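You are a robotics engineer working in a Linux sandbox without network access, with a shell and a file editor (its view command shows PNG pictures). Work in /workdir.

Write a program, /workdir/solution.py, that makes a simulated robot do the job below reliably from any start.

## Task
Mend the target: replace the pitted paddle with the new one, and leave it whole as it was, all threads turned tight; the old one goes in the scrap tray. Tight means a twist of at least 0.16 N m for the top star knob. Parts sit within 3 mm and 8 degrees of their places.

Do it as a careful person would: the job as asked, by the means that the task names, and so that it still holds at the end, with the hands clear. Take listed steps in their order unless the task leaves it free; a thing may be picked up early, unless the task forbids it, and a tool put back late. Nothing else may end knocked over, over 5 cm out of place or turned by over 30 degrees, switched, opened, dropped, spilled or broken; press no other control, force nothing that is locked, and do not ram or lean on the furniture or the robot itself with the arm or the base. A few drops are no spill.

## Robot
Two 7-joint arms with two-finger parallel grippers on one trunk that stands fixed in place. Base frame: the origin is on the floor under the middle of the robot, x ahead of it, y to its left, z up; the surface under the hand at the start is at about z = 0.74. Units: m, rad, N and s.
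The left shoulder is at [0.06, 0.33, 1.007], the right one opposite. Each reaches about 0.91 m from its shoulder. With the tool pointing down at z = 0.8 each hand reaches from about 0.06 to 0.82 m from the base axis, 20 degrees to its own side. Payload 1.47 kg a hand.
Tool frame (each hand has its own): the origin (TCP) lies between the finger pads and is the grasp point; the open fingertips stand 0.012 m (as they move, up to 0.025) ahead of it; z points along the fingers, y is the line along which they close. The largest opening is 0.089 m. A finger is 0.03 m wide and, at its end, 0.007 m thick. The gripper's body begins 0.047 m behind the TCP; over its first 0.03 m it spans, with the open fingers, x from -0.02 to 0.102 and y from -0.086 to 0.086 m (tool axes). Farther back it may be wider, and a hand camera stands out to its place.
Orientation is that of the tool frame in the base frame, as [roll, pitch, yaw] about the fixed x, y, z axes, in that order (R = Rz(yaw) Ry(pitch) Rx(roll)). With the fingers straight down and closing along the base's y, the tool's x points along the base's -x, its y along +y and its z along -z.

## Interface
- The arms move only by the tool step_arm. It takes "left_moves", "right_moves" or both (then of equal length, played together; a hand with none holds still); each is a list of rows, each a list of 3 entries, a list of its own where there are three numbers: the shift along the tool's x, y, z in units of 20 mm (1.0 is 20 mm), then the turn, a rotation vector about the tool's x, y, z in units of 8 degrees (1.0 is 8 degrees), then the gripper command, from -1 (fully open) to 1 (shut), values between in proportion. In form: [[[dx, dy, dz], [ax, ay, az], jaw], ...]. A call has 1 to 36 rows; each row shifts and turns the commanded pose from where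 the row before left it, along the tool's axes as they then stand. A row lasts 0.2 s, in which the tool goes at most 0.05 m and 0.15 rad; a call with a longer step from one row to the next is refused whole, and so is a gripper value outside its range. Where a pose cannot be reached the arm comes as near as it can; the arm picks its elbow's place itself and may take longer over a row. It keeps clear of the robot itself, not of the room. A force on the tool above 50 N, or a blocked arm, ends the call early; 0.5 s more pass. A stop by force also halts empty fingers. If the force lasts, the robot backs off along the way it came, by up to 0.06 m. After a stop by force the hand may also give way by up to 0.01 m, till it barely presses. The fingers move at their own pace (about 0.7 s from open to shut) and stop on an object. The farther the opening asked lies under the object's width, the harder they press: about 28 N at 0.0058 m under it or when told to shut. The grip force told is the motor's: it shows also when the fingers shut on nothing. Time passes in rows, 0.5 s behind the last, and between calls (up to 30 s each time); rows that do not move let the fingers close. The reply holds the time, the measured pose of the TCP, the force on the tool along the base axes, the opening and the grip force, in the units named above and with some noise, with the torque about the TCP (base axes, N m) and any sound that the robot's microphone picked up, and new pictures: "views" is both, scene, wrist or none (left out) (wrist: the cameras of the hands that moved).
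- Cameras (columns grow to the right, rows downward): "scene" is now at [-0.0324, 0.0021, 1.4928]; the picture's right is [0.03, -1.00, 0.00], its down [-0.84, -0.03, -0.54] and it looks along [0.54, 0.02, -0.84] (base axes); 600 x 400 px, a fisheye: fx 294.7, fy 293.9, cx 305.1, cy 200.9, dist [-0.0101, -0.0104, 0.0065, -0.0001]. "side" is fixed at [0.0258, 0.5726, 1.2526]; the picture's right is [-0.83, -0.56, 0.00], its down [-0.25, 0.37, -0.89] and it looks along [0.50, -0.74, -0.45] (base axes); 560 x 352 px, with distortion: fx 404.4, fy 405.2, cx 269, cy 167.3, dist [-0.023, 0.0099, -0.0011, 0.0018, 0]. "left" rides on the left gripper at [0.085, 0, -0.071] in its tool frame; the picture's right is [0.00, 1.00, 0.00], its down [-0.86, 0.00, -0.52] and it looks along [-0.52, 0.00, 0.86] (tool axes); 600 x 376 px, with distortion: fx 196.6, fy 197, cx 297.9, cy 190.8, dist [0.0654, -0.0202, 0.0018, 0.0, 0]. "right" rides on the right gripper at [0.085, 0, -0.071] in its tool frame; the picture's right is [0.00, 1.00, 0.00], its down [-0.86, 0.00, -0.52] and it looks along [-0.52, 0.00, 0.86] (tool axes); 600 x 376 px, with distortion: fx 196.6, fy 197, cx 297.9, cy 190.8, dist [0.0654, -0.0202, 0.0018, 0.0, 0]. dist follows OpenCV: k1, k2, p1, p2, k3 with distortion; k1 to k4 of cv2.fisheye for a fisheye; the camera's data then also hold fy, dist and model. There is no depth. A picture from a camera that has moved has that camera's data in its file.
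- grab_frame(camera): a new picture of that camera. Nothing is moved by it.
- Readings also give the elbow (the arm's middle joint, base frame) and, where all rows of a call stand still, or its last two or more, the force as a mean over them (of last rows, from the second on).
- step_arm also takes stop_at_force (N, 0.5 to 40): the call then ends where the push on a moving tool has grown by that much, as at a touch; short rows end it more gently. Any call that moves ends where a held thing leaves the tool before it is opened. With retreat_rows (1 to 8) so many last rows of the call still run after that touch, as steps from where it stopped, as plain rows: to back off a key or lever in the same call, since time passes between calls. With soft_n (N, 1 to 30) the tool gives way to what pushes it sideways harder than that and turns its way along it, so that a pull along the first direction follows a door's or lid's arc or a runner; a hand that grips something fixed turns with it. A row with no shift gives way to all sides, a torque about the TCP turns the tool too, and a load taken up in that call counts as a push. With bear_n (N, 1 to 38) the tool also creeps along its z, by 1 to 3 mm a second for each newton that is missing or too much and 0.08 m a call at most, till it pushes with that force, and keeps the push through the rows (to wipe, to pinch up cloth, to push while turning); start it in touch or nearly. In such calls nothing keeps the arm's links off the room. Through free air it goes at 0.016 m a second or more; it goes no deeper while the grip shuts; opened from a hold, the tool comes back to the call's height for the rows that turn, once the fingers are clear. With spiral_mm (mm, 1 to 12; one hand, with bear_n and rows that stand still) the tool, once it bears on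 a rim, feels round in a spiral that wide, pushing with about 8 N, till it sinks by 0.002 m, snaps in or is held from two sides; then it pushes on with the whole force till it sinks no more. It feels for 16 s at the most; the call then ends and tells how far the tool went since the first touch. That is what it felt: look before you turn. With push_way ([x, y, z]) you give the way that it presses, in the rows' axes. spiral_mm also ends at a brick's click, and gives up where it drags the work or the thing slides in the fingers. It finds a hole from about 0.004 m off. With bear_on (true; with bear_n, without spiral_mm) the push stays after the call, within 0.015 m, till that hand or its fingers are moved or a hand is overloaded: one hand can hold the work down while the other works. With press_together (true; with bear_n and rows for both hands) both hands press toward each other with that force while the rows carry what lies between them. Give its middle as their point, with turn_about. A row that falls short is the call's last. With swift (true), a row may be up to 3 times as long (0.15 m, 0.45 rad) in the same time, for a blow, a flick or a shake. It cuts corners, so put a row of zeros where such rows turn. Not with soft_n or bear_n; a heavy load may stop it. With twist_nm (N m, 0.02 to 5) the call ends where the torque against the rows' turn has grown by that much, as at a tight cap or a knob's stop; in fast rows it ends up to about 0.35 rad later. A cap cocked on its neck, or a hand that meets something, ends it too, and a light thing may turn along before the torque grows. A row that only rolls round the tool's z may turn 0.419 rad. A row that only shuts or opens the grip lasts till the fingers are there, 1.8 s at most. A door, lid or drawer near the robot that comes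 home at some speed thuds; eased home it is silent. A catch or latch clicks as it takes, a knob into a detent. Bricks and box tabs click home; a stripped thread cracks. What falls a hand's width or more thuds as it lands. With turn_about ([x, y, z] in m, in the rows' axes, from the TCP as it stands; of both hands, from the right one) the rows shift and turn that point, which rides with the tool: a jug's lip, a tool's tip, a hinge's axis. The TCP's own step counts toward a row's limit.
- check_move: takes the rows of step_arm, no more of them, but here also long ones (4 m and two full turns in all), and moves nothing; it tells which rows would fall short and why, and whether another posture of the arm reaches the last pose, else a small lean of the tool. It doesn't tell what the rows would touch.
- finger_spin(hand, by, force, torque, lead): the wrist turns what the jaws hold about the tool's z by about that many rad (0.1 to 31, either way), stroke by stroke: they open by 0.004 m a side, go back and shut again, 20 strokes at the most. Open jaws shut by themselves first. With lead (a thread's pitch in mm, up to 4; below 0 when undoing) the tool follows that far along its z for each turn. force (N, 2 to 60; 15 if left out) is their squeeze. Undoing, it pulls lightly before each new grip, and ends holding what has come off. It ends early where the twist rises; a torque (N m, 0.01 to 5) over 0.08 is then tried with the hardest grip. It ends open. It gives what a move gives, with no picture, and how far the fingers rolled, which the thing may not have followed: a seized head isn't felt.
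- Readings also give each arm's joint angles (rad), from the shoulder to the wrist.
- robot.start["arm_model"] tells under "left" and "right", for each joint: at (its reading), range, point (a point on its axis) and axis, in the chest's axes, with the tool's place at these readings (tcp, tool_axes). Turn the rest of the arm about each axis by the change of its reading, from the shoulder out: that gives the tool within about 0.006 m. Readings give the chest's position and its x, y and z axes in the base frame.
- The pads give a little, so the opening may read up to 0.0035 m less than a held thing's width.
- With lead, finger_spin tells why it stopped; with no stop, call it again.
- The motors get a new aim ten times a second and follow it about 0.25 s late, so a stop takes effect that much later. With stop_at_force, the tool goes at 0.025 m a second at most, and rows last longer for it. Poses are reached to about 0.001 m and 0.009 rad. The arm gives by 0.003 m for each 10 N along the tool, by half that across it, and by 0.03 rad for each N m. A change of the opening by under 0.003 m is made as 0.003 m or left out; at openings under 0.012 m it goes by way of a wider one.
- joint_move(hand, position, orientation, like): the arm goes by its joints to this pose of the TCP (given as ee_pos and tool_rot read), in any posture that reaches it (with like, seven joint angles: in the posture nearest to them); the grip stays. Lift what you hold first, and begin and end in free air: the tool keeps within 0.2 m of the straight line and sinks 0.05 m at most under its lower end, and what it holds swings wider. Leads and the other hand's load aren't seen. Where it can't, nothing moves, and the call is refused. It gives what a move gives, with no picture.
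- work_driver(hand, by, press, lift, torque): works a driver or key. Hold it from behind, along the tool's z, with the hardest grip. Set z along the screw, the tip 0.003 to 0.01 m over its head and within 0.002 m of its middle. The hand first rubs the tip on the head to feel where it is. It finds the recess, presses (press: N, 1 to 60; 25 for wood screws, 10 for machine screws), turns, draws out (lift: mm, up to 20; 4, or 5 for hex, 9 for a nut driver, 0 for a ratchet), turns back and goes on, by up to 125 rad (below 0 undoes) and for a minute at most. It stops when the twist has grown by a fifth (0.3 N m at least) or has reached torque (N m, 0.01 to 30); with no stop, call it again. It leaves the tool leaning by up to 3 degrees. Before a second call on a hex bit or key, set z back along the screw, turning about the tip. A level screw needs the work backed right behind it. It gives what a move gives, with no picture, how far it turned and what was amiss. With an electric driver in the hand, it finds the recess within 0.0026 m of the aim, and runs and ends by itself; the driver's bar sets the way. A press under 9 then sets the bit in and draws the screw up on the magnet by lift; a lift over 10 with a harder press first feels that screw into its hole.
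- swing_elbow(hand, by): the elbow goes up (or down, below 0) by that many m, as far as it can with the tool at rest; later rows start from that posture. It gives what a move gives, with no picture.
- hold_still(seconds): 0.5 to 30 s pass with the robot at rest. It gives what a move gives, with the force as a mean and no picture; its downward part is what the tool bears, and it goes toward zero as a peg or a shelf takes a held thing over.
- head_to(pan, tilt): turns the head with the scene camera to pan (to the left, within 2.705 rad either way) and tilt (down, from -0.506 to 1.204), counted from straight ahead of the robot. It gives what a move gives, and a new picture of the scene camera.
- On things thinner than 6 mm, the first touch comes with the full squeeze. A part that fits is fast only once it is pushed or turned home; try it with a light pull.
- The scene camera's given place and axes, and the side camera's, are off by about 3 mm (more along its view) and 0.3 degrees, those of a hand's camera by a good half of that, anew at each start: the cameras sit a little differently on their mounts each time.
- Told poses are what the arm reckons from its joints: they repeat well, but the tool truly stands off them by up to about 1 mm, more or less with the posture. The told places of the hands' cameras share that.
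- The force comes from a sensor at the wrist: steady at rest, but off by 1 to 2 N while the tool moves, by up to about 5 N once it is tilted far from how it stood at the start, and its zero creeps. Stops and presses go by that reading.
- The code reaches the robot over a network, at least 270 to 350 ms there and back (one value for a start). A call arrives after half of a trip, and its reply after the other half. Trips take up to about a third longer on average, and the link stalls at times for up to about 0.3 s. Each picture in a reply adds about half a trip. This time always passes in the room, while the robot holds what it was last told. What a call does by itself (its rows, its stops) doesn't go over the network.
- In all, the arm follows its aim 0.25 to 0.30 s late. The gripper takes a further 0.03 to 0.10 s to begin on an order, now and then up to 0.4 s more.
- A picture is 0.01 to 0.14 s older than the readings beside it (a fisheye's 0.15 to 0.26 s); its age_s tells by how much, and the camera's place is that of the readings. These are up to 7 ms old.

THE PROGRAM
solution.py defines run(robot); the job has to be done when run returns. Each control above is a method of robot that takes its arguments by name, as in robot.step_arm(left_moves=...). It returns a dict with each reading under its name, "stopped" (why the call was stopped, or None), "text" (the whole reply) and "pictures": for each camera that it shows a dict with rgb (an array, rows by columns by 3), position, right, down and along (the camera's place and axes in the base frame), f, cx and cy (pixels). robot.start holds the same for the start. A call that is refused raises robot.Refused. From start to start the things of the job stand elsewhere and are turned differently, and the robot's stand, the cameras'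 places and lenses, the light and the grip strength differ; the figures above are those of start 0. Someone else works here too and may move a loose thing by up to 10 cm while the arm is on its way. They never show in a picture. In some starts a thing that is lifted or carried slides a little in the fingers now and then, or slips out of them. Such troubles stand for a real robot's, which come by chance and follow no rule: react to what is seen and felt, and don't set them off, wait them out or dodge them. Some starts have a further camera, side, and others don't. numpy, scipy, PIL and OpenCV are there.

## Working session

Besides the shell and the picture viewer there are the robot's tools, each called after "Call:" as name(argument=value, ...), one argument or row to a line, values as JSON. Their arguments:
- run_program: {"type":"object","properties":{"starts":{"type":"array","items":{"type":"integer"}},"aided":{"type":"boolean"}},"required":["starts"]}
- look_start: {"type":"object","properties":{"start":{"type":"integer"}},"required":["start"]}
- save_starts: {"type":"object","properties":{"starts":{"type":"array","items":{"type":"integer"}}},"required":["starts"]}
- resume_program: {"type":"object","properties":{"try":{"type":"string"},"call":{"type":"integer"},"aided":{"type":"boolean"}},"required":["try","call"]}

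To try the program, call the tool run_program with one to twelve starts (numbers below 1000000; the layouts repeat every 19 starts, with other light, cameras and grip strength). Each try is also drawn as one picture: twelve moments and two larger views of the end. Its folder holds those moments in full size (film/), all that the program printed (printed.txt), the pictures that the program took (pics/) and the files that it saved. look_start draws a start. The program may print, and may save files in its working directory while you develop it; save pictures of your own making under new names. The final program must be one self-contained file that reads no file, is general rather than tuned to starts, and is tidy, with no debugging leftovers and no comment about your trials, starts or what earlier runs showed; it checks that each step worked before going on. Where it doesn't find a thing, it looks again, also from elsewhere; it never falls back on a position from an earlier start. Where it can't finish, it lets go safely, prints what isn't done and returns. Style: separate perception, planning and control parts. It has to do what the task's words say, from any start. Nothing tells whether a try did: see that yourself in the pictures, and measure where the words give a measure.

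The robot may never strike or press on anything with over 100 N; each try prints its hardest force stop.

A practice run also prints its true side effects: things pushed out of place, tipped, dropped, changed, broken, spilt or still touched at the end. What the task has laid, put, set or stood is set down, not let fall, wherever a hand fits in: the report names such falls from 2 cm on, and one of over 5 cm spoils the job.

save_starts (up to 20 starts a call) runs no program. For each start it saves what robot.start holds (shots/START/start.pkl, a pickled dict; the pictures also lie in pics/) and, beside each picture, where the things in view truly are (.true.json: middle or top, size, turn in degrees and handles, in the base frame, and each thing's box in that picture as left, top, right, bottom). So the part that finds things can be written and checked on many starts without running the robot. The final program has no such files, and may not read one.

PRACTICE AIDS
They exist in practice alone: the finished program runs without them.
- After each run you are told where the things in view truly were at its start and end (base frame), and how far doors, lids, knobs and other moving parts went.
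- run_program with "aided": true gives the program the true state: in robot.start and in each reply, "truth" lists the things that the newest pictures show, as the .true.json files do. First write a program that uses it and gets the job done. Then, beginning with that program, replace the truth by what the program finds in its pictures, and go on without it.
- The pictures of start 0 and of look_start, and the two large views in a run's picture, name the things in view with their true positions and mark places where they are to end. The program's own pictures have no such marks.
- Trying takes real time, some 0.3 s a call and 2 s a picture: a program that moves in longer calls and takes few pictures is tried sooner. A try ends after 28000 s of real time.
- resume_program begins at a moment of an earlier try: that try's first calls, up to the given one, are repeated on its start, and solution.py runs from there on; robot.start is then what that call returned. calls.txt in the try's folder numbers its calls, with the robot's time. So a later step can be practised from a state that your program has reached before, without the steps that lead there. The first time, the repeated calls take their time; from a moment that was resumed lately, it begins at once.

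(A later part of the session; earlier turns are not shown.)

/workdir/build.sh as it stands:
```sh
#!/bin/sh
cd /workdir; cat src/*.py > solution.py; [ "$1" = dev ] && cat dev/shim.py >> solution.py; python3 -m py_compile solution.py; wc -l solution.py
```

```bash
cd /workdir; cat src/70_job.py; cat dev/pv.py dev/ed.py dev/mont.py
```

```text
# ============================================================================
# The job
# ============================================================================

SURVEY_HEIGHT = 1.10
SURVEY_POSES = (0.32, -0.36, -15), (0.33, 0.0, 0), (0.54, -0.06, 180), (0.55, -0.42, 180)
RIGHT_REST = pointing_down((0.32, -0.36, SURVEY_HEIGHT), -15)
RIGHT_POSTURE = [1.1, -0.6, -0.4, 2.0, -0.3, 1.7, -2.4]
LEFT_POSTURE = [0.8, -0.3, -0.2, 1.8, 0.0, 1.6, -2.5]
LEFT_REST = pointing_down((0.38, 0.48, 1.12), 0)
MEETING = level(0.45, -0.03, 1.02, 90)
STROKE, BRISK, GENTLE, TIGHT = 280.0, 12.0, 6.0, 0.255
ATTEMPTS = 6


class Job:
    def __init__(self, robot):
        self.robot = robot
        self.right, self.left = Arm(robot, "right"), Arm(robot, "left")
        self.scene = Scene()
        self.held, self.grip, self.grasp = None, None, None
        self.mislaid, self.failed_grasps = set(), []
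        self.knob_tight = True

    def steps(self):
        return [("find the target and the new paddle", self.prepare),
                ("unscrew the knob", lambda: self.take_off("knob")),
                ("take off the yellow paddle", lambda: self.take_off("yellow paddle")),
                ("take off the sleeve", lambda: self.take_off("upper sleeve")),
                ("put the pitted paddle in the scrap tray", lambda: self.scrap("pitted paddle")),
                ("put on the new paddle", lambda: self.put_on("new paddle")),
                ("put back the sleeve", lambda: self.put_on("upper sleeve")),
                ("put back the yellow paddle", lambda: self.put_on("yellow paddle")),
                ("screw the knob on tight", self.screw_on),
                ("check the target", self.inspect)]

    def do(self):
        """Works through the steps; returns those that are not done."""
        steps = self.steps()
        while steps and self.attempt(*steps[0]):
            steps.pop(0)
        self.mislaid.clear()
        self.attempt("let go and draw back", self.withdraw)
        return [title for title, _ in steps]

    def attempt(self, title, step):
        for _ in range(ATTEMPTS):
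            try:
                self.recover()
                for name in KINDS:
                    if name in self.mislaid:
                        self.locate(name)
                step()
                return True
            except (Setback, self.robot.Refused) as trouble:
                print(f"Trying to {title}: {trouble}")
        return False

    def recover(self):
        """Gives up a part that has left the hand or is caught, and brings the hand up with care."""
        right = self.right
        if self.held:
            self.scene.put(self.held, right.pose @ self.grip)
            if not right.holds(self.grasp.girth) or self.held == "knob" and "knob" in self.scene.stack:
                self.abandon()
        if right.place[2] < TRAVEL - 0.01:
            if self.grasp and not self.held:
                right.grip(self.grasp.opening)
            for force in (6, 9):
                if not right.feel(shift(z=TRAVEL - right.aim[2, 3]) @ right.aim, force):
                    return
            if self.held:
                self.abandon()
            raise Setback("the hand is caught")

    def abandon(self):
        self.mislaid.add(self.held)
        self.let_go()

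    def withdraw(self):
        if self.held:
            self.park()
        self.right.travel(RIGHT_REST)

    # ---- Looking ----

    def view(self):
        view = View(self.right.picture(), self.scene.mount, self.right.body)
        if self.held:
            self.scene.put(self.held, self.right.pose @ self.grip)
        return view

    def view_from(self, place, yaw):
        self.right.travel(pointing_down(within_reach(place), yaw))
        return self.view()

    def survey(self, ahead=0.0):
        """Views of the whole table, from its near side and from its far side."""
        return [self.view_from((x + ahead, y, SURVEY_HEIGHT), yaw) for x, y, yaw in SURVEY_POSES]

    def circle_stand(self):
        place = (*self.scene.post(0)[:2], TRAVEL)
        yaws = [bearing(place) - turned for turned in (25, 125, 225)]
        return [self.view_from(place, yaw) for yaw in sorted(yaws, key=lambda yaw: abs(yaw - self.right.yaw))]

    def look_near(self, name, middle, turned, also=()):
        """Searches round a place with two views from either side of it."""
        yaw = bearing(middle) - 20 - turned
        views = [self.view_from(carry(level(*middle[:2], TRAVEL, yaw), (0, side, 0)), yaw) for side in (-0.07, 0.07)]
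        area = [(value - 0.2, value + 0.2) for value in middle[:2]]
        return self.scene.choose(name, [*also, *self.scene.candidates(name, views, area)], views)

    def locate(self, name):
        """Finds a thing anew: on the post or round its last place, and then all over the table."""
        scene = self.scene
        on_post = []
        if name in SEATS and name in scene.things:
            on_post = [level(*scene.seat(name)[:2, 3], height, heading(scene.pose(name)))
                       for height in (scene.seat(name)[2, 3], scene.post(POST_TOP + 0.01)[2])]
        for turned, ahead in ((0, 0.0), (120, 0.06)):
            if name in scene.things and self.look_near(name, scene.things[name].middle, turned, on_post):
                break
            middles = [carry(pose, KINDS[name].shape.middle) for pose in scene.candidates(name, self.survey(ahead))]
            if any(self.look_near(name, middle, turned) for middle in middles[:3]):
                break
        else:
            raise Setback(f"the {name} is not to be found")
        self.mislaid.discard(name)

    def watch(self):
        """A view in which the stand must still be in its place."""
        view = self.view()
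        if self.scene.has_left("stand", view):
            self.mislaid.add("stand")
            raise Setback("the stand is not where it was")
        return view

    def confirm(self, name, views):
        if not self.scene.confirm(name, views):
            self.mislaid.add(name)
            raise Setback(f"the {name} is not where it was")

    def check_grip(self, view):
        """Measures how the held part lies in the fingers."""
        if not self.right.holds(self.grasp.girth):
            raise Setback(f"the {self.held} is not in the fingers")
        grip = self.scene.grip_on(self.held, view, self.right.pose, self.grip)
        if grip is not None:
            self.grip = grip

    def prepare(self):
        scene = self.scene
        self.left.reposture(LEFT_REST, LEFT_POSTURE)
        self.right.reposture(RIGHT_REST, RIGHT_POSTURE)
        for ahead in (0.0, 0.06, 0.12):
            views = self.survey(ahead)
            if scene.choose("stand", scene.candidates("stand", views), views) and scene.calibrate(self.circle_stand()):
                break
        else:
            raise Setback("the target is not to be found")
        for view in views:
            view.pose = view.told @ scene.mount
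        for name in ("block", "tray", "new paddle"):
            scene.choose(name, scene.candidates(name, views), views)
        scene.map_table(views)
        for name in ("tray", "new paddle"):
            if name not in scene.things:
                self.locate(name)

    # ---- Handling parts ----

    def planned_grasp(self, name, clutter=None):
        self.grasp = choose_grasp(self.scene, name, self.right.yaw, clutter, self.failed_grasps)
        if self.grasp is None:
            self.mislaid.add(name)
            raise Setback(f"there is no room to grip the {name}")
        return grip_frame(self.scene, name) @ self.grasp.local

    def go_above(self, tool, opening=None):
        target = shift(z=max(TRAVEL - tool[2, 3], 0)) @ tool
        if opening not in (None, self.right.opening) or not np.allclose(target, self.right.aim, atol=1e-4):
            self.right.travel(target, opening)

    def close_on(self, name):
        """Looks at a part from above and from close by, and shuts the fingers on it."""
        right, scene = self.right, self.scene
        self.go_above(self.planned_grasp(name), self.grasp.opening)
        views, clutter = [self.watch()], None
        if name in scene.stack:
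            self.confirm("stand", views)
        self.confirm(name, views)
        if name not in scene.stack:
            self.hover(self.planned_grasp(name), 0.06)
            views.append(self.view())
            if "block" in scene.things and scene.things["block"].distance(scene.things[name].place[None])[0] < 0.05:
                if not scene.confirm("block", views):
                    scene.choose("block", scene.candidates("block", views), views)
            self.confirm(name, views)
            clutter = Clutter(views, scene.besides(), scene.things[name].place)
        tool = self.planned_grasp(name, clutter)
        self.failed_grasps.append(self.grasp)
        self.hover(tool, 0.03 if name in scene.stack else 0.04)
        if right.feel(right.trimmed(tool), 4) and np.linalg.norm(right.place - tool[:3, 3]) > 0.002:
            self.mislaid.add(name)
            raise Setback(f"the fingers met something on their way to the {name}")
        right.grip(0.0)
        if not right.holds(self.grasp.girth):
            self.mislaid.add(name)
            raise Setback(f"the fingers missed the {name}")
        self.held, self.grip, self.failed_grasps = name, inv(self.grasp.local), []

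    def hover(self, tool, distance):
        """Brings the open hand to a distance short of a grasp."""
        right, target = self.right, tool @ shift(z=-distance)
        if abs(wrist_yaw(target) - right.yaw) > 25 or np.linalg.norm((target - right.aim)[:2, 3]) > 0.03:
            self.go_above(target, self.grasp.opening)
        if abs(right.opening - self.grasp.opening) > 0.002:
            right.grip(self.grasp.opening)
        right.move(target, 0.03)

    def lift(self):
        """Draws the held part straight up, slowly till it is clear of what was round it."""
        right, name = self.right, self.held
        on_post = name in self.scene.stack
        rise = self.scene.post(POST_TOP + 0.004 + KINDS[name].half)[2] - (right.aim @ self.grip)[2, 3] if on_post else 0.02
        clear = shift(z=max(rise, 0.004)) @ right.aim
        for force in (5, 9):
            if not right.feel(clear, force):
                break
        else:
            self.abandon()
            raise Setback(f"the {name} is caught")
        self.go_above(right.aim)
        self.scene.put(name, right.pose @ self.grip)
        if not right.holds(self.grasp.girth):
            raise Setback(f"the {name} did not come along")

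    def pick(self, name):
        if self.held != name:
            self.close_on(name)
            if name == "knob" and name in self.scene.stack:
                self.unscrew()
            self.lift()

    def let_go(self):
        name, self.held = self.held, None
        self.scene.put(name, self.right.pose @ self.grip)
        self.right.grip(self.grasp.opening)

    def leave(self, name, pose):
        """Opens the hand, draws it out along the fingers, and makes sure that the part has stayed at that pose."""
        right = self.right
        self.let_go()
        self.scene.put(name, pose)
        right.move(right.aim @ shift(z=-0.05), 0.02)
        if name in self.scene.stack:
            self.go_above(right.aim)
        self.confirm(name, [self.view()])
        self.go_above(right.aim)

    def set_down(self, pose):
        right, name, tool = self.right, self.held, pose @ inv(self.grip)
        self.go_above(tool)
        right.move(shift(z=0.05) @ tool, 0.035)
        if not right.feel(shift(z=0.008) @ tool, 3):
            right.feel(shift(z=-0.012) @ tool, 2, 0.002)
        if not right.stopped or right.place[2] > tool[2, 3] + 0.007:
            self.scene.bare[self.scene.plan.cells(carry(pose, extent(name)))] = False
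            raise Setback(f"the {name} did not come down on a clear surface")
        self.leave(name, pose)

    def park(self):
        scene, name = self.scene, self.held
        for _ in range(4):
            pose = choose_spot(scene, name, self.grip, self.grasp.opening, self.right.yaw)
            if pose is None:
                break
            self.go_above(pose @ inv(self.grip))
            view = self.watch()
            self.check_grip(view)
            scene.mark_clutter(view, scene.things[name])
            if spot_is_free(scene, name, pose):
                return self.set_down(pose)
        scene.map_table(self.survey())
        raise Setback(f"there is no free place for the {name}")

    def take_off(self, name):
        if name in self.scene.stack or self.held == name:
            self.pick(name)
            self.park()

    def in_tray(self, name):
        corners = carry(inv(self.scene.pose("tray")) @ self.scene.pose(name), KINDS[name].shape.corners)
        return np.all(np.abs(corners[:, :2]) < TRAY_HALF) and corners[:, 2].min() < TRAY_FLOOR + 0.008

    def scrap(self, name):
        scene = self.scene
        if self.held == name or not self.in_tray(name):
            self.pick(name)
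            self.go_above(spot_in_tray(scene, name, self.grip) @ inv(self.grip))
            view = self.watch()
            self.check_grip(view)
            self.confirm("tray", [view])
            self.set_down(spot_in_tray(scene, name, self.grip))
        if not self.in_tray(name):
            raise Setback(f"the {name} does not lie in the tray")

    def stand_up(self):
        """Brings a paddle that was picked up flat upright: the left hand takes its disc and turns it."""
        right, left, name = self.right, self.left, self.held
        flat = max((MEETING @ turn(X, roll) for roll in (-90, 90)), key=lambda pose: tilt(pose @ inv(self.grip)))
        right.travel(flat @ inv(self.grip))
        self.check_grip(self.view())
        right.move(flat @ inv(self.grip))
        on_disc = shift(DISC_AT + 0.017) @ turn(Y, -90)
        taking = MEETING @ turn(X, 90) @ on_disc @ turn(Z, 180)
        turned = MEETING @ on_disc @ turn(Z, 180)
        try:
            left.opening = 0.03
            left.move(taking @ shift(z=-0.07))
            if left.feel(taking, 4):
                raise Setback("the left hand met something on its way to the paddle")
            left.grip(0.0)
            self.let_go()
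            right.move(right.aim @ shift(z=-0.065))
            left.move(turned)
            self.scene.put(name, MEETING)
            self.grasp = min(grasps_for(name, MEETING, True), key=lambda grasp: grasp.cost)
            right.opening = self.grasp.opening
            right.travel(MEETING @ self.grasp.local @ shift(z=-0.06))
            view = self.view()
            view.hands.append(left.body)
            if not self.scene.confirm(name, [view]):
                self.mislaid.add(name)
                raise Setback(f"the {name} is not in the left hand")
            right.feel(self.scene.pose(name) @ self.grasp.local, 4)
            right.grip(0.0)
            self.held, self.grip = name, inv(self.grasp.local)
        finally:
            left.grip(0.03)
            left.move(left.aim @ shift(z=-0.08))
            left.move(LEFT_REST)

    # ---- Work at the post ----

    def bring_over_post(self, name):
        """Fetches a part and holds it over the post, upright; returns the pose in which it will sit."""
        scene = self.scene
        self.pick(name)
        if is_paddle(name) and abs(self.grip[2, 2]) < 0.5:
            self.stand_up()
        for looked in (False, True):
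            seat = scene.seat(name)
            if not is_paddle(name):
                seat = spun(seat, seat[:3, 3], bearing(seat[:3, 3]) - 15 - tool_yaw(seat @ inv(self.grip)))
            if not looked:
                self.go_above(seat @ inv(self.grip))
                view = self.watch()
                self.check_grip(view)
                self.confirm("stand", [view])
        return seat

    def slide_on(self, seat, slack):
        """Lowers the held part onto the post as far as its seat, or as far as the post lets the palm come."""
        right, top = self.right, self.scene.post(POST_TOP)[2]
        seated = seat @ inv(self.grip)
        entry = top + KINDS[self.held].half - seat[2, 3]
        short = top - PALM + 0.003 + 0.021 * np.sin(np.radians(tilt(seated))) - seated[2, 3]
        right.move(shift(z=entry + 0.014) @ seated, 0.015)
        right.feel(right.trimmed(shift(z=entry + 0.004) @ seated), 3)
        for force in (4, 7, 10, None):
            right.feel(shift(z=seated[2, 3] + max(short, -0.005) - right.aim[2, 3]) @ right.aim, 3)
            if right.place[2] < seated[2, 3] + max(short, 0) + slack:
                return
            if force:
                right.seek_hole(force)
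        raise Setback(f"the {self.held} does not go down the post")

    def put_on(self, name):
        if self.held == name or name not in self.scene.stack:
            seat = self.bring_over_post(name)
            self.slide_on(seat, 0.003)
            self.watch()
            self.leave(name, seat)
        if name not in self.scene.stack:
            raise Setback(f"the {name} is not on the post")
        if is_paddle(name):
            self.true_up(name)

    def askew(self, name):
        return abs(wrap(heading(self.scene.pose(name)) - heading(self.scene.seat(name))))

    def true_up(self, name):
        """Swings a paddle on the post back into line, by closing the fingers on its disc where it belongs."""
        right, scene = self.right, self.scene
        if self.askew(name) < 3:
            return
        swing = np.clip(wrap(heading(scene.seat(name)) - heading(scene.pose(name))), -20, 20)
        line = level(*scene.seat(name)[:3, 3], heading(scene.pose(name)) + swing)
        tool = line @ shift(DISC_AT, 0, tip_reach(0.0)) @ turn(Z, 180) @ DOWN
        self.go_above(tool, 0.07)
        if not right.feel(tool, 3):
            right.grip(0.013)
            right.grip(0.005)
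            right.grip(0.02)
            scene.put(name, line)
        self.go_above(line @ turn(Z, 180) @ shift(z=0.03) @ DOWN)
        self.confirm(name, [self.view()])
        if self.askew(name) >= 3:
            raise Setback(f"the {name} is not in line yet")

    def regrip_knob(self, yaw):
        """Lets go of the knob, turns the hand to a yaw, and grips again on the post's axis."""
        right, axis = self.right, self.scene.post(0)
        start = pointing_down((*axis[:2], right.aim[2, 3]), right.yaw)
        poses = [right.aim] + right.line(right.aim, start) + right.arc(start, axis, yaw - right.yaw, right.ROLL)
        poses += poses[-1:] * 2
        right.run(poses, [self.grasp.girth + 0.012] * (len(poses) - 1) + [0.0])
        if not right.holds(self.grasp.girth):
            raise Setback("the knob is not between the fingers")

    def comes_off(self):
        """Tries the gripped knob with a light pull."""
        right, before = self.right, self.right.aim
        if not all(right.feel(shift(z=0.003) @ before, 3, 0.0015) for _ in range(1 + (right.force[2] > 1.5))):
            return True
        right.move(before)
        return False

    def unscrew(self):
        """Turns the knob stroke by stroke, till a light pull lifts it."""
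        right, axis = self.right, self.scene.post(0)
        last, turned = bearing(axis) - 15, 0.0
        self.knob_tight = False
        while turned < 2 * THREAD_TURNS * 360:
            stroke = max(last - right.yaw, 0)
            seized = right.follow(right.arc(right.aim, axis, stroke, BRISK, THREAD_PITCH),
                                  twist_nm=0.2 if turned > 90 else 0.5)
            turned += stroke
            if self.comes_off():
                return
            if seized:
                break
            self.regrip_knob(last - STROKE)
        raise Setback("the knob does not come off")

    def screw_on(self):
        right, scene, name = self.right, self.scene, "knob"
        seat = self.bring_over_post(name)
        start = shift(z=scene.post(POST_TOP - THREAD_LEAD_IN + KNOB_HALF)[2] - seat[2, 3]) @ seat
        self.slide_on(start, 0.002)
        axis, full = scene.post(0), THREAD_TURNS * 360
        turned, hitches = 0.0, 0
        while turned < 1.5 * full and hitches < 3 and not self.knob_tight:
            yaw, step = right.yaw, BRISK if 0 < turned < full - 180 - STROKE else GENTLE
            stopped = right.follow(right.arc(right.aim, axis, -STROKE, step)[:36], bear_n=3, twist_nm=0.1)
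            turned, hitches = turned + yaw - right.yaw, hitches + stopped
            self.regrip_knob(bearing(axis) - 15)
            self.knob_tight = stopped and turned > 0.75 * full and self.tighten()
        if not self.knob_tight:
            raise Setback("the knob does not run down its thread")
        self.let_go()
        scene.put(name, scene.seat(name))
        self.go_above(right.aim)

    def tighten(self):
        """Turns the gripped knob on in small steps, till the twist is well over what counts as tight."""
        right, axis = self.right, self.scene.post(0)
        right.follow([right.aim] * 8, [self.grasp.girth + 0.012] * 8)
        unloaded = right.torque
        right.grip(0.0)
        for step in range(20):
            right.follow([spun(right.aim, axis, -2.0)] * 4)
            if right.torque - unloaded > TIGHT:
                return True
            if step > 5 and right.torque - unloaded < 0.05:
                break
        return False

    def inspect(self):
        scene = self.scene
        if not scene.calibrate(self.circle_stand()):
            self.mislaid.add("stand")
            raise Setback("the stand is not where it was")
        for name in ("new paddle", "yellow paddle"):
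            self.true_up(name)
        for name in AS_MENDED:
            if (name not in scene.stack or abs(scene.pose(name)[2, 3] - scene.seat(name)[2, 3]) > 0.003
                    or is_paddle(name) and self.askew(name) > 8):
                raise Setback(f"the {name} is not in its place")


def run(robot):
    undone = Job(robot).do()
    if undone:
        print("Not done: " + "; ".join(undone))
import pickle, glob, json, sys, os, time
from PIL import Image
for f in sorted(glob.glob('/workdir/src/*.py')):
    exec(compile(open(f).read(), f, 'exec'), globals())
np.set_printoptions(precision=3, suppress=True, linewidth=200)
def tool_of(st, h):
    T = np.eye(4); T[:3, :3] = Rotation.from_euler('xyz', st[h + '_tool_rot']).as_matrix(); T[:3, 3] = st[h + '_ee_pos']; return T
def mkview(pic, st, c, mount=np.eye(4)):
    v = View(pic, mount, Body(hand_shape(st[c + '_grip_width']), tool_of(st, c)))
    v.cam = c; return v
def old_log(d):
    out = []
    for e in pickle.load(open(d + '/log.pkl', 'rb')):
        v = mkview(e['pictures'][e['cam']], e['state'], e['cam']); v.tag = e['tag']; v.truth = e.get('truth', []); out.append(v)
    return out
def start_views(n):
    s = pickle.load(open(f'/workdir/shots/{n}/start.pkl', 'rb'))
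    return {c: mkview(p, s, c) for c, p in s['pictures'].items()}
def draw(view, bodies, crop=None, sc=4, pad=12, others=(), size=None):
    E = [Edges(view, b, [o for o in bodies if o is not b] + list(others), 2) for b in bodies]
    px = np.vstack([e.pixels for e in E])
    if crop is None:
        c = view.project(np.vstack([carry(b.pose, b.shape.corners) for b in bodies])); c = c[c[:, 0] > -999]
        crop = np.r_[np.clip(c.min(0) - pad, 0, [590, 366]), np.maximum(c.max(0) + pad, 10)].astype(int) if len(c) else (0, 0, 600, 376)
    x0, y0, x1, y1 = crop
    if size: sc = size / max(min(x1, 600) - x0, min(y1, 400) - y0)
    im = cv2.resize(np.clip(view.rgb[y0:y1, x0:x1], 0, 255).astype(np.uint8), None, fx=sc, fy=sc, interpolation=cv2.INTER_CUBIC)
    for q in px:
        c = ((q - (x0, y0) + 0.5) * sc - 0.5)
        cv2.circle(im, (int(round(c[0])), int(round(c[1]))), 1 if sc > 2.5 else 0, (0, 255, 0), -1)
    return im
def label(im, text):
    im = np.ascontiguousarray(im); cv2.putText(im, text, (2, 12), cv2.FONT_HERSHEY_SIMPLEX, 0.42, (255, 255, 0), 1); return im
def sheet(ims, cols, name='/workdir/pics/m.png'):
    w = max(i.shape[1] for i in ims); h = max(i.shape[0] for i in ims)
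    W = np.zeros((h * ((len(ims) + cols - 1) // cols), w * min(cols, len(ims)), 3), np.uint8)
    for k, i in enumerate(ims): W[(k // cols) * h:(k // cols) * h + i.shape[0], (k % cols) * w:(k % cols) * w + i.shape[1]] = i
    Image.fromarray(W).save(name); print(W.shape)
def truth_bodies(T):
    out = {}
    for t in T:
        if 'centre' not in t or 'yaw' not in t: continue
        n, c, yaw = t['name'], np.array(t['centre']), t['yaw']
        if n == 'target stand': out['stand'] = Body(STAND, level(c[0], c[1], TABLE, yaw))
        elif n == 'wooden peg block': out['block'] = Body(BLOCK, level(c[0], c[1], TABLE, yaw))
        elif n == 'scrap tray': out['tray'] = Body(TRAY, level(c[0], c[1], TABLE, yaw))
        elif n == 'top star knob': out['knob'] = Body(KNOB, level(*c, yaw))
        elif n == 'brass sleeve': out['lower' if abs(c[2] - 0.813) < 0.003 else 'sleeve'] = Body(SLEEVE, level(*c, yaw))
        elif n.endswith('paddle'):
            k = n.split()[0]; flat = t['tilt'] > 45
            if c[2] > 0.78: pitch = t['tilt']
            else: pitch = (-7 if t['tilt'] > 5.5 else 4) if not flat else (5.7 if c[2] < 0.75 else -7)
            out[k] = Body({'white': WHITE_PADDLE, 'yellow': YELLOW_PADDLE}.get(k, ORANGE_PADDLE), level(*c, yaw) @ turn(Y, pitch) @ shift(-0.0405) @ turn(X, 90 if flat else 0))
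    return out
def err(a, b, period=360):
    return np.r_[(a[:3, 3] - b[:3, 3]) * 1000, (heading(a) - heading(b) + period / 2) % period - period / 2].round(1)
def load_rec(d):
    out = []; f = open(d + '/rec.pkl', 'rb')
    while True:
        try: out.append(pickle.load(f))
        except EOFError: return out
def rec_view(R, i, mount=np.eye(4)):
    name, kw, rep = R[i]; c = kw['camera']
    j = i
    while not (isinstance(R[j][2], dict) and 'right_ee_pos' in R[j][2]): j -= 1
    v = mkview(rep['pictures'][c], R[j][2], c, mount); v.truth = rep.get('truth', []); return v
def ortho(view, c, half, z, res=0.0003):
    xs = np.arange(c[0] + half, c[0] - half, -res); ys = np.arange(c[1] + half, c[1] - half, -res)
    G = np.dstack([*np.meshgrid(xs, ys, indexing='ij'), np.full((len(xs), len(ys)), z)])
    im = np.clip(sample(view.rgb, view.project(G)), 0, 255).astype(np.uint8)
    return np.ascontiguousarray(im), lambda p: (int((c[1] + half - p[1]) / res), int((c[0] + half - p[0]) / res))
def sub(f, a, b, n=1):
    f = {'g':'src/10_geometry.py','m':'src/20_models.py','v':'src/30_views.py','f':'src/35_fit.py','s':'src/40_search.py','sc':'src/45_scene.py','p':'src/50_planning.py','c':'src/60_control.py','j':'src/70_job.py'}.get(f, f)
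    s = open('/workdir/' + f).read(); assert s.count(a) >= 1, (f, a); assert n == 0 or s.count(a) == 1, ('many', f, a)
    open('/workdir/' + f, 'w').write(s.replace(a, b))
import sys
from PIL import Image, ImageDraw
# usage: mont.py cols scale file[:x0,y0,x1,y1] ...
cols=int(sys.argv[1]); sc=float(sys.argv[2]); ims=[]
for a in sys.argv[3:]:
    f,_,c=a.partition(':'); im=Image.open(f).convert('RGB')
    if c: im=im.crop(tuple(map(int,c.split(','))))
    im=im.resize((int(im.width*sc),int(im.height*sc)),Image.LANCZOS)
    ImageDraw.Draw(im).text((2,2),f.split('/')[-1][:-4],fill=(255,255,0)); ims.append(im)
w=max(i.width for i in ims); h=max(i.height for i in ims)
W=Image.new('RGB',(w*min(cols,len(ims)),h*((len(ims)+cols-1)//cols)))
for k,i in enumerate(ims): W.paste(i,((k%cols)*w,(k//cols)*h))
W.save('/workdir/pics/m.png'); print(W.size)
```

```bash
cd /workdir; ./build.sh dev; nproc; free -g
```

```text
1705 solution.py
2
               total        used        free      shared  buff/cache   available
Mem:               3           0           3           0           0           3
Swap:              0           0           0
```

Call:
run_program(
  starts=[0,1,6,14,16,3],
  aided=true,
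)

```text
start 0: the program ran to its end; ended at 329 s after 151 calls; force stops 2, the hardest at 56 N; side effects: none; picture: runs/016_start0/film.png
truly, at the start (base frame, m): target stand middle [0.546, -0.087, 0.826], turned -110.0 degrees; white paddle middle [0.532, -0.125, 0.789], turned -110.0 degrees; brass sleeve middle [0.546, -0.087, 0.813], turned -110.0 degrees; new paddle middle [0.398, -0.357, 0.746], turned 168.0 degrees; brass sleeve middle [0.546, -0.086, 0.861], turned -110.0 degrees; yellow paddle middle [0.532, -0.125, 0.884], turned -110.0 degrees; top star knob middle [0.546, -0.087, 0.914], turned -110.0 degrees; pitted paddle middle [0.56, -0.049, 0.837], turned 70.0 degrees; scrap tray top [0.485, 0.14, 0.744], turned -90.0 degrees; scrap tray middle [0.485, 0.14, 0.755], turned -90.0 degrees; wooden peg block middle [0.442, -0.272, 0.765], turned -97.0 degrees
truly, at the end (base frame, m): target stand middle [0.546, -0.087, 0.826], turned -110.0 degrees; white paddle middle [0.532, -0.125, 0.788], turned -110.0 degrees; brass sleeve middle [0.546, -0.087, 0.813], turned -110.0 degrees; new paddle middle [0.425, -0.102, 0.746], turned 57.0 degrees; brass sleeve middle [0.412, -0.093, 0.751], turned -148.0 degrees; yellow paddle middle [0.335, -0.107, 0.746], turned -82.0 degrees; top star knob middle [0.367, -0.039, 0.756], turned -33.0 degrees; pitted paddle middle [0.485, 0.144, 0.763], turned 48.0 degrees; scrap tray top [0.485, 0.141, 0.744], turned -90.0 degrees; scrap tray middle [0.485, 0.141, 0.755], turned -90.0 degrees; patch pack middle [0.395, -0.43, 0.749], turned -86.0 degrees; wooden peg block middle [0.442, -0.272, 0.765], turned -97.0 degrees; mop box middle [0.495, -0.43, 0.748], turned -86.0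 degrees; mailer left inner wall middle [0.43, -0.558, 0.741], turned to 0.0 degrees (shut 90.0, open 0.0); mailer left wall top middle [0.43, -0.59, 0.741], turned to 0.0 degrees (shut 90.0, open 0.0); target leaflet middle [0.77, -0.142, 0.873], turned -90.0 degrees
truly, parts that move: mailer left inner wall turns from 90 (shut) to 0 (open) degrees: 0 at the start, 0 to 0 on the way, 0 at the end; mailer left wall top turns from 90 (shut) to 0 (open) degrees: 0 at the start, 0 to 0 on the way, 0 at the end; mailer left front ear turns from 90 (shut) to 0 (open) degrees: -0 at the start, -0 to -0 on the way, -0 at the end; mailer left back ear turns from 90 (shut) to 0 (open) degrees: 0 at the start, 0 to 0 on the way, 0 at the end; mailer left lid wing turns from 90 (shut) to 0 (open) degrees: 0 at the start, 0 to 0 on the way, 0 at the end; mailer left outer wall turns from 90 (shut) to 0 (open) degrees: -0 at the start, -0 to -0 on the way, -0 at the end
308 Trying to put on the new paddle: the left arm did not get where it was sent
309 Trying to put on the new paddle: the new paddle is not where it was
316 Trying to put on the new paddle: the right arm did not get where it was sent

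start 1: the program ran to its end; ended at 336 s after 154 calls; force stops 3, the hardest at 69 N; side effects: none; picture: runs/016_start1/film.png
truly, at the start (base frame, m): target stand middle [0.392, -0.056, 0.826], turned -19.0 degrees; white paddle middle [0.43, -0.069, 0.789], turned -19.0 degrees; brass sleeve middle [0.392, -0.056, 0.813], turned -19.0 degrees; new paddle middle [0.284, -0.213, 0.756], turned -28.0 degrees; brass sleeve middle [0.392, -0.056, 0.861], turned -19.0 degrees; yellow paddle middle [0.43, -0.069, 0.884], turned -19.0 degrees; top star knob middle [0.392, -0.056, 0.914], turned -19.0 degrees; pitted paddle middle [0.354, -0.043, 0.837], turned 161.0 degrees; scrap tray top [0.385, 0.19, 0.744], turned -90.0 degrees; wooden peg block middle [0.383, -0.225, 0.765], turned -94.0 degrees; scrap tray middle [0.385, 0.19, 0.755], turned -90.0 degrees; patch pack middle [0.295, -0.38, 0.749], turned -86.0 degrees; mop box middle [0.395, -0.38, 0.748], turned -86.0 degrees
truly, at the end (base frame, m): target stand middle [0.392, -0.056, 0.826], turned -19.0 degrees; white paddle middle [0.43, -0.071, 0.788], turned -21.0 degrees; brass sleeve middle [0.392, -0.056, 0.813], turned -21.0 degrees; new paddle middle [0.432, -0.018, 0.753], turned -93.0 degrees; brass sleeve middle [0.267, 0.06, 0.751], turned 3.0 degrees; yellow paddle middle [0.511, 0.042, 0.746], turned -36.0 degrees; top star knob middle [0.251, -0.013, 0.754], turned 60.0 degrees; pitted paddle middle [0.387, 0.193, 0.763], turned 58.0 degrees; scrap tray top [0.385, 0.19, 0.744], turned -90.0 degrees; scrap tray middle [0.385, 0.19, 0.755], turned -90.0 degrees; patch pack middle [0.295, -0.38, 0.749], turned -86.0 degrees; mop box middle [0.395, -0.38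, 0.748], turned -86.0 degrees; target leaflet middle [0.725, -0.056, 0.873], turned -90.0 degrees; wooden peg block middle [0.383, -0.225, 0.765], turned -94.0 degrees; mailer left inner wall middle [0.33, -0.508, 0.741], turned to 0.0 degrees (shut 90.0, open 0.0); mailer left wall top middle [0.33, -0.54, 0.741], turned to 0.0 degrees (shut 90.0, open 0.0)
truly, parts that move: mailer left inner wall turns from 90 (shut) to 0 (open) degrees: 0 at the start, 0 to 0 on the way, 0 at the end; mailer left wall top turns from 90 (shut) to 0 (open) degrees: 0 at the start, 0 to 0 on the way, 0 at the end; mailer left outer wall turns from 90 (shut) to 0 (open) degrees: -0 at the start, -0 to -0 on the way, -0 at the end; mailer left front ear turns from 90 (shut) to 0 (open) degrees: -0 at the start, -0 to -0 on the way, -0 at the end; mailer left lid wing turns from 90 (shut) to 0 (open) degrees: 0 at the start, 0 to 0 on the way, 0 at the end; mailer left back ear turns from 90 (shut) to 0 (open) degrees: 0 at the start, 0 to 0 on the way, 0 at the end
311 Trying to put on the new paddle: the left arm did not get where it was sent
312 Trying to put on the new paddle: the new paddle is not where it was
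319 Trying to put on the new paddle: the right arm did not get where it was sent

start 6: the program ran to its end; ended at 331 s after 154 calls; force stops 3, the hardest at 60 N; side effects: none; picture: runs/016_start6/film.png
truly, at the start (base frame, m): target stand middle [0.474, -0.197, 0.826], turned -100.0 degrees; white paddle middle [0.467, -0.237, 0.789], turned -100.0 degrees; brass sleeve middle [0.474, -0.197, 0.813], turned -100.0 degrees; new paddle middle [0.437, -0.456, 0.746], turned -12.0 degrees; brass sleeve middle [0.474, -0.197, 0.861], turned -100.0 degrees; yellow paddle middle [0.467, -0.237, 0.884], turned -100.0 degrees; top star knob middle [0.474, -0.197, 0.914], turned -100.0 degrees; pitted paddle middle [0.482, -0.157, 0.837], turned 80.0 degrees; scrap tray top [0.435, 0.04, 0.744], turned -90.0 degrees; wooden peg block middle [0.504, -0.391, 0.765], turned -101.0 degrees; scrap tray middle [0.435, 0.04, 0.755], turned -90.0 degrees; patch pack middle [0.345, -0.53, 0.749], turned -86.0 degrees
truly, at the end (base frame, m): target stand middle [0.474, -0.197, 0.826], turned -100.0 degrees; white paddle middle [0.467, -0.237, 0.788], turned -100.0 degrees; brass sleeve middle [0.474, -0.197, 0.813], turned -100.0 degrees; new paddle middle [0.43, -0.034, 0.769], turned -88.0 degrees; brass sleeve middle [0.36, -0.122, 0.751], turned -96.0 degrees; yellow paddle middle [0.336, -0.304, 0.759], turned -90.0 degrees; top star knob middle [0.348, -0.191, 0.754], turned -30.0 degrees; pitted paddle middle [0.434, 0.04, 0.763], turned 44.0 degrees; scrap tray top [0.43, 0.036, 0.744], turned -91.0 degrees; scrap tray middle [0.43, 0.036, 0.755], turned -91.0 degrees; patch pack middle [0.345, -0.53, 0.749], turned -86.0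 degrees; wooden peg block middle [0.504, -0.391, 0.765], turned -101.0 degrees; mop box middle [0.445, -0.531, 0.748], turned -86.0 degrees
truly, parts that move: mailer left inner wall turns from 90 (shut) to 0 (open) degrees: 0 at the start, 0 to 0 on the way, 0 at the end; mailer left wall top turns from 90 (shut) to 0 (open) degrees: 0 at the start, 0 to 0 on the way, 0 at the end; mailer left back ear turns from 90 (shut) to 0 (open) degrees: 0 at the start, 0 to 0 on the way, 0 at the end; mailer left outer wall turns from 90 (shut) to 0 (open) degrees: -0 at the start, -0 to -0 on the way, -0 at the end
264 Trying to put on the new paddle: there is no room to grip the new paddle
312 Trying to put on the new paddle: the left arm did not get where it was sent
313 Trying to put on the new paddle: the new paddle is not where it was

start 14: the program ran to its end; ended at 408 s after 174 calls; force stops 2, the hardest at 58 N; side effects: none; picture: runs/016_start14/film.png
truly, at the start (base frame, m): target stand middle [0.475, -0.221, 0.826], turned -96.0 degrees; white paddle middle [0.47, -0.261, 0.789], turned -96.0 degrees; brass sleeve middle [0.475, -0.221, 0.813], turned -96.0 degrees; new paddle middle [0.315, -0.508, 0.746], turned -159.0 degrees; brass sleeve middle [0.475, -0.221, 0.861], turned -96.0 degrees; yellow paddle middle [0.47, -0.261, 0.884], turned -96.0 degrees; top star knob middle [0.475, -0.221, 0.914], turned -96.0 degrees; pitted paddle middle [0.479, -0.181, 0.837], turned 84.0 degrees; scrap tray top [0.385, -0.01, 0.744], turned -90.0 degrees; wooden peg block middle [0.398, -0.424, 0.765], turned -92.0 degrees; mop box middle [0.395, -0.58, 0.748], turned -86.0 degrees; patch pack middle [0.295, -0.584, 0.749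], turned -86.0 degrees; scrap tray middle [0.385, -0.01, 0.755], turned -90.0 degrees; mailer left inner wall middle [0.33, -0.708, 0.741], turned to 0.0 degrees (shut 90.0, open 0.0)
truly, at the end (base frame, m): target stand middle [0.474, -0.221, 0.826], turned -96.0 degrees; white paddle middle [0.47, -0.261, 0.788], turned -96.0 degrees; brass sleeve middle [0.474, -0.221, 0.813], turned -96.0 degrees; new paddle middle [0.452, -0.003, 0.75], turned -93.0 degrees; brass sleeve middle [0.362, -0.155, 0.751], turned -53.0 degrees; yellow paddle middle [0.279, -0.296, 0.759], turned -150.0 degrees; top star knob middle [0.348, -0.217, 0.754], turned 29.0 degrees; pitted paddle middle [0.383, -0.008, 0.763], turned 45.0 degrees; scrap tray top [0.386, -0.009, 0.744], turned -90.0 degrees; scrap tray middle [0.386, -0.009, 0.755], turned -90.0 degrees; wooden peg block middle [0.398, -0.423, 0.765], turned -92.0 degrees; patch pack middle [0.295, -0.584, 0.749], turned -86.0 degrees; mop box middle [0.395, -0.58, 0.748], turned -86.0 degrees
truly, parts that move: mailer left inner wall turns from 90 (shut) to 0 (open) degrees: 0 at the start, 0 to 0 on the way, 0 at the end; mailer left wall top turns from 90 (shut) to 0 (open) degrees: 0 at the start, 0 to 0 on the way, 0 at the end; mailer left outer wall turns from 90 (shut) to 0 (open) degrees: -0 at the start, -0 to -0 on the way, -0 at the end; mailer left back ear turns from 90 (shut) to 0 (open) degrees: 0 at the start, 0 to 0 on the way, 0 at the end
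380 Trying to put on the new paddle: the left arm did not get where it was sent
381 Trying to put on the new paddle: the new paddle is not where it was
388 Trying to put on the new paddle: the right arm did not get where it was sent

start 16: the program ran to its end; ended at 343 s after 156 calls; force stops 4, the hardest at 60 N; side effects: none; picture: runs/016_start16/film.png
truly, at the start (base frame, m): target stand middle [0.559, -0.15, 0.826], turned -98.0 degrees; white paddle middle [0.554, -0.19, 0.789], turned -98.0 degrees; brass sleeve middle [0.559, -0.15, 0.813], turned -98.0 degrees; new paddle middle [0.405, -0.349, 0.755], turned 104.0 degrees; brass sleeve middle [0.559, -0.149, 0.861], turned -98.0 degrees; yellow paddle middle [0.554, -0.19, 0.884], turned -98.0 degrees; top star knob middle [0.559, -0.15, 0.914], turned -98.0 degrees; pitted paddle middle [0.565, -0.11, 0.836], turned 82.0 degrees; scrap tray top [0.435, 0.09, 0.744], turned -90.0 degrees; scrap tray middle [0.435, 0.09, 0.755], turned -90.0 degrees; wooden peg block middle [0.399, -0.32, 0.765], turned -84.0 degrees
truly, at the end (base frame, m): target stand middle [0.559, -0.15, 0.826], turned -98.0 degrees; white paddle middle [0.554, -0.19, 0.788], turned -98.0 degrees; brass sleeve middle [0.559, -0.15, 0.813], turned -98.0 degrees; new paddle middle [0.55, -0.007, 0.746], turned -115.0 degrees; brass sleeve middle [0.445, -0.069, 0.751], turned -91.0 degrees; yellow paddle middle [0.577, -0.34, 0.759], turned -90.0 degrees; top star knob middle [0.432, -0.143, 0.754], turned -30.0 degrees; pitted paddle middle [0.435, 0.099, 0.763], turned 50.0 degrees; scrap tray top [0.436, 0.1, 0.744], turned -87.0 degrees; scrap tray middle [0.436, 0.1, 0.755], turned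 -87.0 degrees; wooden peg block middle [0.399, -0.32, 0.765], turned -84.0 degrees; patch pack middle [0.345, -0.48, 0.749], turned -86.0 degrees; mop box middle [0.445, -0.48, 0.748], turned -86.0 degrees; target leaflet middle [0.78, -0.084, 0.873], turned -88.0 degrees; mailer left inner wall middle [0.38, -0.608, 0.741], turned to 0.0 degrees (shut 90.0, open 0.0)
truly, parts that move: mailer left inner wall turns from 90 (shut) to 0 (open) degrees: 0 at the start, 0 to 0 on the way, 0 at the end; mailer left wall top turns from 90 (shut) to 0 (open) degrees: 0 at the start, 0 to 0 on the way, 0 at the end; mailer left lid wing turns from 90 (shut) to 0 (open) degrees: 0 at the start, 0 to 0 on the way, 0 at the end; mailer left outer wall turns from 90 (shut) to 0 (open) degrees: -0 at the start, -0 to -0 on the way, -0 at the end; mailer left back ear turns from 90 (shut) to 0 (open) degrees: 0 at the start, 0 to 0 on the way, 0 at the end
320 Trying to put on the new paddle: the left arm did not get where it was sent
321 Trying to put on the new paddle: the new paddle is not where it was
327 Trying to put on the new paddle: the right arm did not get where it was sent

start 3: the program ran to its end; ended at 562 s after 229 calls; force stops 0; side effects: none; picture: runs/016_start3/film.png
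truly, at the start (base frame, m): target stand middle [0.478, -0.062, 0.826], turned -51.0 degrees; white paddle middle [0.503, -0.094, 0.789], turned -51.0 degrees; brass sleeve middle [0.478, -0.062, 0.813], turned -51.0 degrees; new paddle middle [0.257, -0.282, 0.773], turned -141.0 degrees; brass sleeve middle [0.478, -0.062, 0.861], turned -51.0 degrees; yellow paddle middle [0.503, -0.094, 0.884], turned -51.0 degrees; top star knob middle [0.478, -0.062, 0.914], turned -51.0 degrees; pitted paddle middle [0.453, -0.03, 0.836], turned 129.0 degrees; scrap tray top [0.385, 0.14, 0.744], turned -90.0 degrees; scrap tray middle [0.385, 0.14, 0.755], turned -90.0 degrees; wooden peg block middle [0.34, -0.273, 0.765], turned -101.0 degrees
truly, at the end (base frame, m): target stand middle [0.478, -0.062, 0.826], turned -52.0 degrees; white paddle middle [0.503, -0.093, 0.789], turned -52.0 degrees; brass sleeve middle [0.478, -0.061, 0.813], turned -52.0 degrees; new paddle middle [0.453, -0.03, 0.836], turned 128.0 degrees; brass sleeve middle [0.478, -0.061, 0.861], turned -7.0 degrees; yellow paddle middle [0.503, -0.093, 0.884], turned -52.0 degrees; top star knob middle [0.478, -0.062, 0.914], turned -81.0 degrees; pitted paddle middle [0.388, 0.141, 0.763], turned 55.0 degrees; scrap tray top [0.385, 0.14, 0.744], turned -90.0 degrees; patch pack middle [0.295, -0.43, 0.749], turned -86.0 degrees; wooden peg block middle [0.34, -0.273, 0.765], turned -101.0 degrees; mop box middle [0.395, -0.43, 0.748], turned -86.0 degrees; mailer left inner wall middle [0.33, -0.558, 0.741], turned to 0.0 degrees (shut 90.0, open 0.0); mailer left wall top middle [0.33, -0.59, 0.741], turned to 0.0 degrees (shut 90.0, open 0.0); mailer left outer wall middle [0.33, -0.622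, 0.741], turned to -0.0 degrees (shut 90.0, open 0.0)
truly, parts that move: mailer left inner wall turns from 90 (shut) to 0 (open) degrees: 0 at the start, 0 to 0 on the way, 0 at the end; mailer left wall top turns from 90 (shut) to 0 (open) degrees: 0 at the start, 0 to 0 on the way, 0 at the end; mailer left outer wall turns from 90 (shut) to 0 (open) degrees: -0 at the start, -0 to -0 on the way, -0 at the end; mailer left lid wing turns from 90 (shut) to 0 (open) degrees: 0 at the start, 0 to 0 on the way, 0 at the end; mailer left back ear turns from 90 (shut) to 0 (open) degrees: 0 at the start, 0 to 0 on the way, 0 at the end; mailer left front ear turns from 90 (shut) to 0 (open) degrees: -0 at the start, -0 to -0 on the way, -0 at the end
```

```bash
cd /workdir; grep -n "=====" runs/016_start0/trace.txt | cut -c1-100; awk '/===== put the pitted/{f=1} f' runs/016_start0/trace.txt | grep -v " off " | cut -c1-260 | head -70
```

```text
47:  32.6 ===== find the target and the new paddle True
152: 175.1 ===== unscrew the knob True
189: 208.2 ===== take off the yellow paddle True
226: 236.2 ===== take off the sleeve True
264: 269.7 ===== put the pitted paddle in the scrap tray True
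333: 325.9 ===== put on the new paddle False
336: 328.7 ===== let go and draw back True
 269.7 ===== put the pitted paddle in the scrap tray True
 269.7    grasp new paddle  cost 0.3 open 0.044 [0.     0.0222 0.    ] yaw -12 room 0.0044
 274.2 #119 close_on.go_above.travel r 17  [ 0.435  -0.3647  0.9841] F [0.1, -0.3, 0.1] Tz 0.02 w 0.0445 
 274.2    refine stand 1 0.98 at [ 0.546 -0.085  0.74 ] err [0.2 2.4 0. ] yaw -110.0/-110 tilt 0.0/0
 274.2    refine new paddle 1 0.99 at [ 0.438 -0.365  0.75 ] err [0.1 1.2 0.9] yaw 167.5/168 tilt 87.8/90
 274.2    grasp new paddle  cost 0.0 open 0.044 [0.     0.0222 0.    ] yaw -12 room 0.0046
 277.1 #121 close_on.hover.move r 6  [ 0.4303 -0.3667  0.8312] F [-0.2, -0.1, 0.1] Tz 0.02 w 0.0445 
 277.1    refine block 2 0.79 at [ 0.442 -0.272  0.739] err [ 0.   0.4 -1.2] yaw -96.8/-97 tilt 0.0/0
 277.1    refine new paddle 2 0.99 at [ 0.437 -0.364  0.75 ] err [0.1 1.2 0.3] yaw 167.6/168 tilt 88.9/90
 277.1    grasp new paddle clutter 0.0041 cost 2.4 open 0.044 [-0.008   0.0222  0.    ] yaw -12 room 0.0050
 279.9 #123 close_on.hover.move r 1  [ 0.4408 -0.3663  0.8123] F [0.2, 0.4, 0.4] Tz 0.01 w 0.0445 
 282.4 #124 pick.close_on.feel r 8 {'stop_at_force': 4} [ 0.4429 -0.3654  0.7723] F [-0.2, 0.2, 0.5] Tz 0.01 w 0.0445 
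 284.2 #125 pick.close_on.grip r 1  [ 0.4428 -0.3655  0.7724] F [0.0, 0.2, 0.7] Tz 0.02 w 0.026 
 286.0 #126 pick.lift.feel r 4 {'stop_at_force': 5} [ 0.4425 -0.3664  0.793 ] F [-0.2, -0.1, -1.0] Tz 0.01 w 0.026 
 288.2 #127 lift.go_above.travel r 7  [ 0.4424 -0.3659  0.9849] F [-0.3, 0.3, -0.7] Tz 0.01 w 0.026 
 291.3 #128 bring_over_post.stand_up.travel r 11  [ 0.4508 -0.0374  1.0421] F [-0.1, -0.1, -1.1] Tz 0.01 w 0.026 
 291.3    grip_on new paddle change [-0.9  0.9  0.7  0.1 -0.  -0.8] share 0.99 at [ 0.451 -0.029  1.019] err [ 0.3  1.3 -1.2] yaw 90.8/91 tilt 90.0/89
 292.9 #130 bring_over_post.stand_up.move r 1  [ 0.449  -0.0368  1.0425] F [-0.1, 0.2, -0.9] Tz 0.01 w 0.026 
 295.9 #131 bring_over_post.stand_up.move l 11  [0.451  0.1248 1.0199] F [-1.0, 0.2, -1.2] Tz 0.17 w 0.0296 
 299.6 #132 bring_over_post.stand_up.feel l 14 {'stop_at_force': 4} [0.4513 0.0554 1.0202] F [-1.1, 0.3, -1.2] Tz 0.17 w 0.0296 
 301.0 #133 bring_over_post.stand_up.grip l 1  [0.4513 0.0554 1.0204] F [-0.8, 0.3, -0.5] Tz 0.13 w 0.0032 
 302.3 #134 stand_up.let_go.grip r 1  [ 0.4494 -0.0368  1.0427] F [-0.1, -0.3, 0.1] Tz 0.01 w 0.0436 
 303.5 #135 bring_over_post.stand_up.move r 2  [ 0.4488 -0.0368  1.1077] F [-0.1, 0.0, -0.4] Tz 0.01 w 0.0436 
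 305.4 #136 bring_over_post.stand_up.move l 11  [0.4504 0.0544 1.0209] F [-1.0, 0.3, -1.0] Tz 0.16 w 0.0032 left hand out of reach, approached as far as the arm can: row 5 (row 5: joint 2, 7 at its end (1 is at the shoulder); short by 0.0
 306.7 #137 bring_over_post.stand_up.grip l 1  [0.4505 0.0544 1.0209] F [-0.9, 0.3, -1.0] Tz 0.15 w 0.03 heard: thud
 307.8 #138 bring_over_post.stand_up.move l 2  [0.4504 0.0649 1.0224] F [-0.9, 0.2, -0.8] Tz 0.15 w 0.03 left hand out of reach, approached as far as the arm can: row 1 (row 1: joint 2, 7 at its end (1 is at the shoulder); short by 0.0
 307.8 PRINT Trying to put on the new paddle: the left arm did not get where it was sent
 307.8    grasp new paddle  cost 0.0 open 0.044 [ 0.     -0.0222  0.    ] yaw -90 room 0.0786
 309.0 #139 close_on.go_above.travel r 2  [ 0.4502 -0.0293  1.0422] F [-0.3, 0.2, -0.2] Tz 0.02 w 0.0436 
 309.0    refine stand 1 0.98 at [ 0.546 -0.086  0.74 ] err [0.2 1.  0.1] yaw -109.9/-110 tilt 0.0/0
 309.0    refine new paddle 1 0.00 at [ 0.45  -0.029  1.019] err [ 24.5 113.7 273.1] yaw 91.4/57 tilt 89.7/90
 309.0    refine new paddle 1 0.00 at [ 0.45  -0.029  1.018] err [ 23.9 113.6 272.7] yaw 92.2/57 tilt 92.8/90
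 309.0 PRINT Trying to put on the new paddle: the new paddle is not where it was
 313.4 #141 look_near.view_from.travel r 14  [ 0.4757 -0.0549  0.9851] F [0.0, 0.1, 0.0] Tz 0.02 w 0.0436 
 315.5 #143 look_near.view_from.travel r 4  [0.4645 0.0061 0.979 ] F [1.1, -5.0, 1.8] Tz 0.03 w 0.0432 stops so far: 1, the hardest at 56 N / STOP 4 (left hand): the force on the tool passed its limit at 56 N (the readings 
 315.5 PRINT Trying to put on the new paddle: the right arm did not get where it was sent
 317.1 #144 look_near.view_from.travel r 4  [ 0.4737 -0.0547  0.9854] F [-0.5, -0.1, 0.4] Tz 0.01 w 0.0436 stops so far: 1, the hardest at 56 N
 319.4 #146 look_near.view_from.travel r 4  [0.458  0.0266 0.9772] F [0.8, -3.0, -0.6] Tz 0.06 w 0.0432 stops so far: 2, the hardest at 56 N / STOP 4 (left hand): the force on the tool passed its limit at 55 N (the readings 
 319.4 PRINT Trying to put on the new paddle: the right arm did not get where it was sent
 321.8 #147 look_near.view_from.travel r 4  [ 0.4747 -0.0532  0.9867] F [-0.2, 0.1, 0.3] Tz 0.01 w 0.0436 stops so far: 2, the hardest at 56 N
 324.0 #149 look_near.view_from.travel r 4  [0.4459 0.0517 0.9756] F [24.0, -33.1, -9.4] Tz -1.21 w 0.038 stops so far: 2, the hardest at 56 N
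 324.0 PRINT Trying to put on the new paddle: the right arm did not get where it was sent
 325.9 #150 look_near.view_from.travel r 5  [ 0.46   -0.0262  0.9955] F [-0.6, 0.6, 0.1] Tz 0.01 w 0.0436 stops so far: 2, the hardest at 56 N
 325.9 PRINT Trying to put on the new paddle: the right arm did not get where it was sent
 325.9 ===== put on the new paddle False
 328.7 #151 withdraw.travel r 9  [ 0.3199 -0.3596  1.1017] F [-0.2, 0.2, -0.3] Tz 0.01 w 0.0436 stops so far: 2, the hardest at 56 N
 328.7 ===== let go and draw back True
 328.7 PRINT Not done: put on the new paddle; put back the sleeve; put back the yellow paddle; screw the knob on tight; check the target
 328.7 END cpu 15
```

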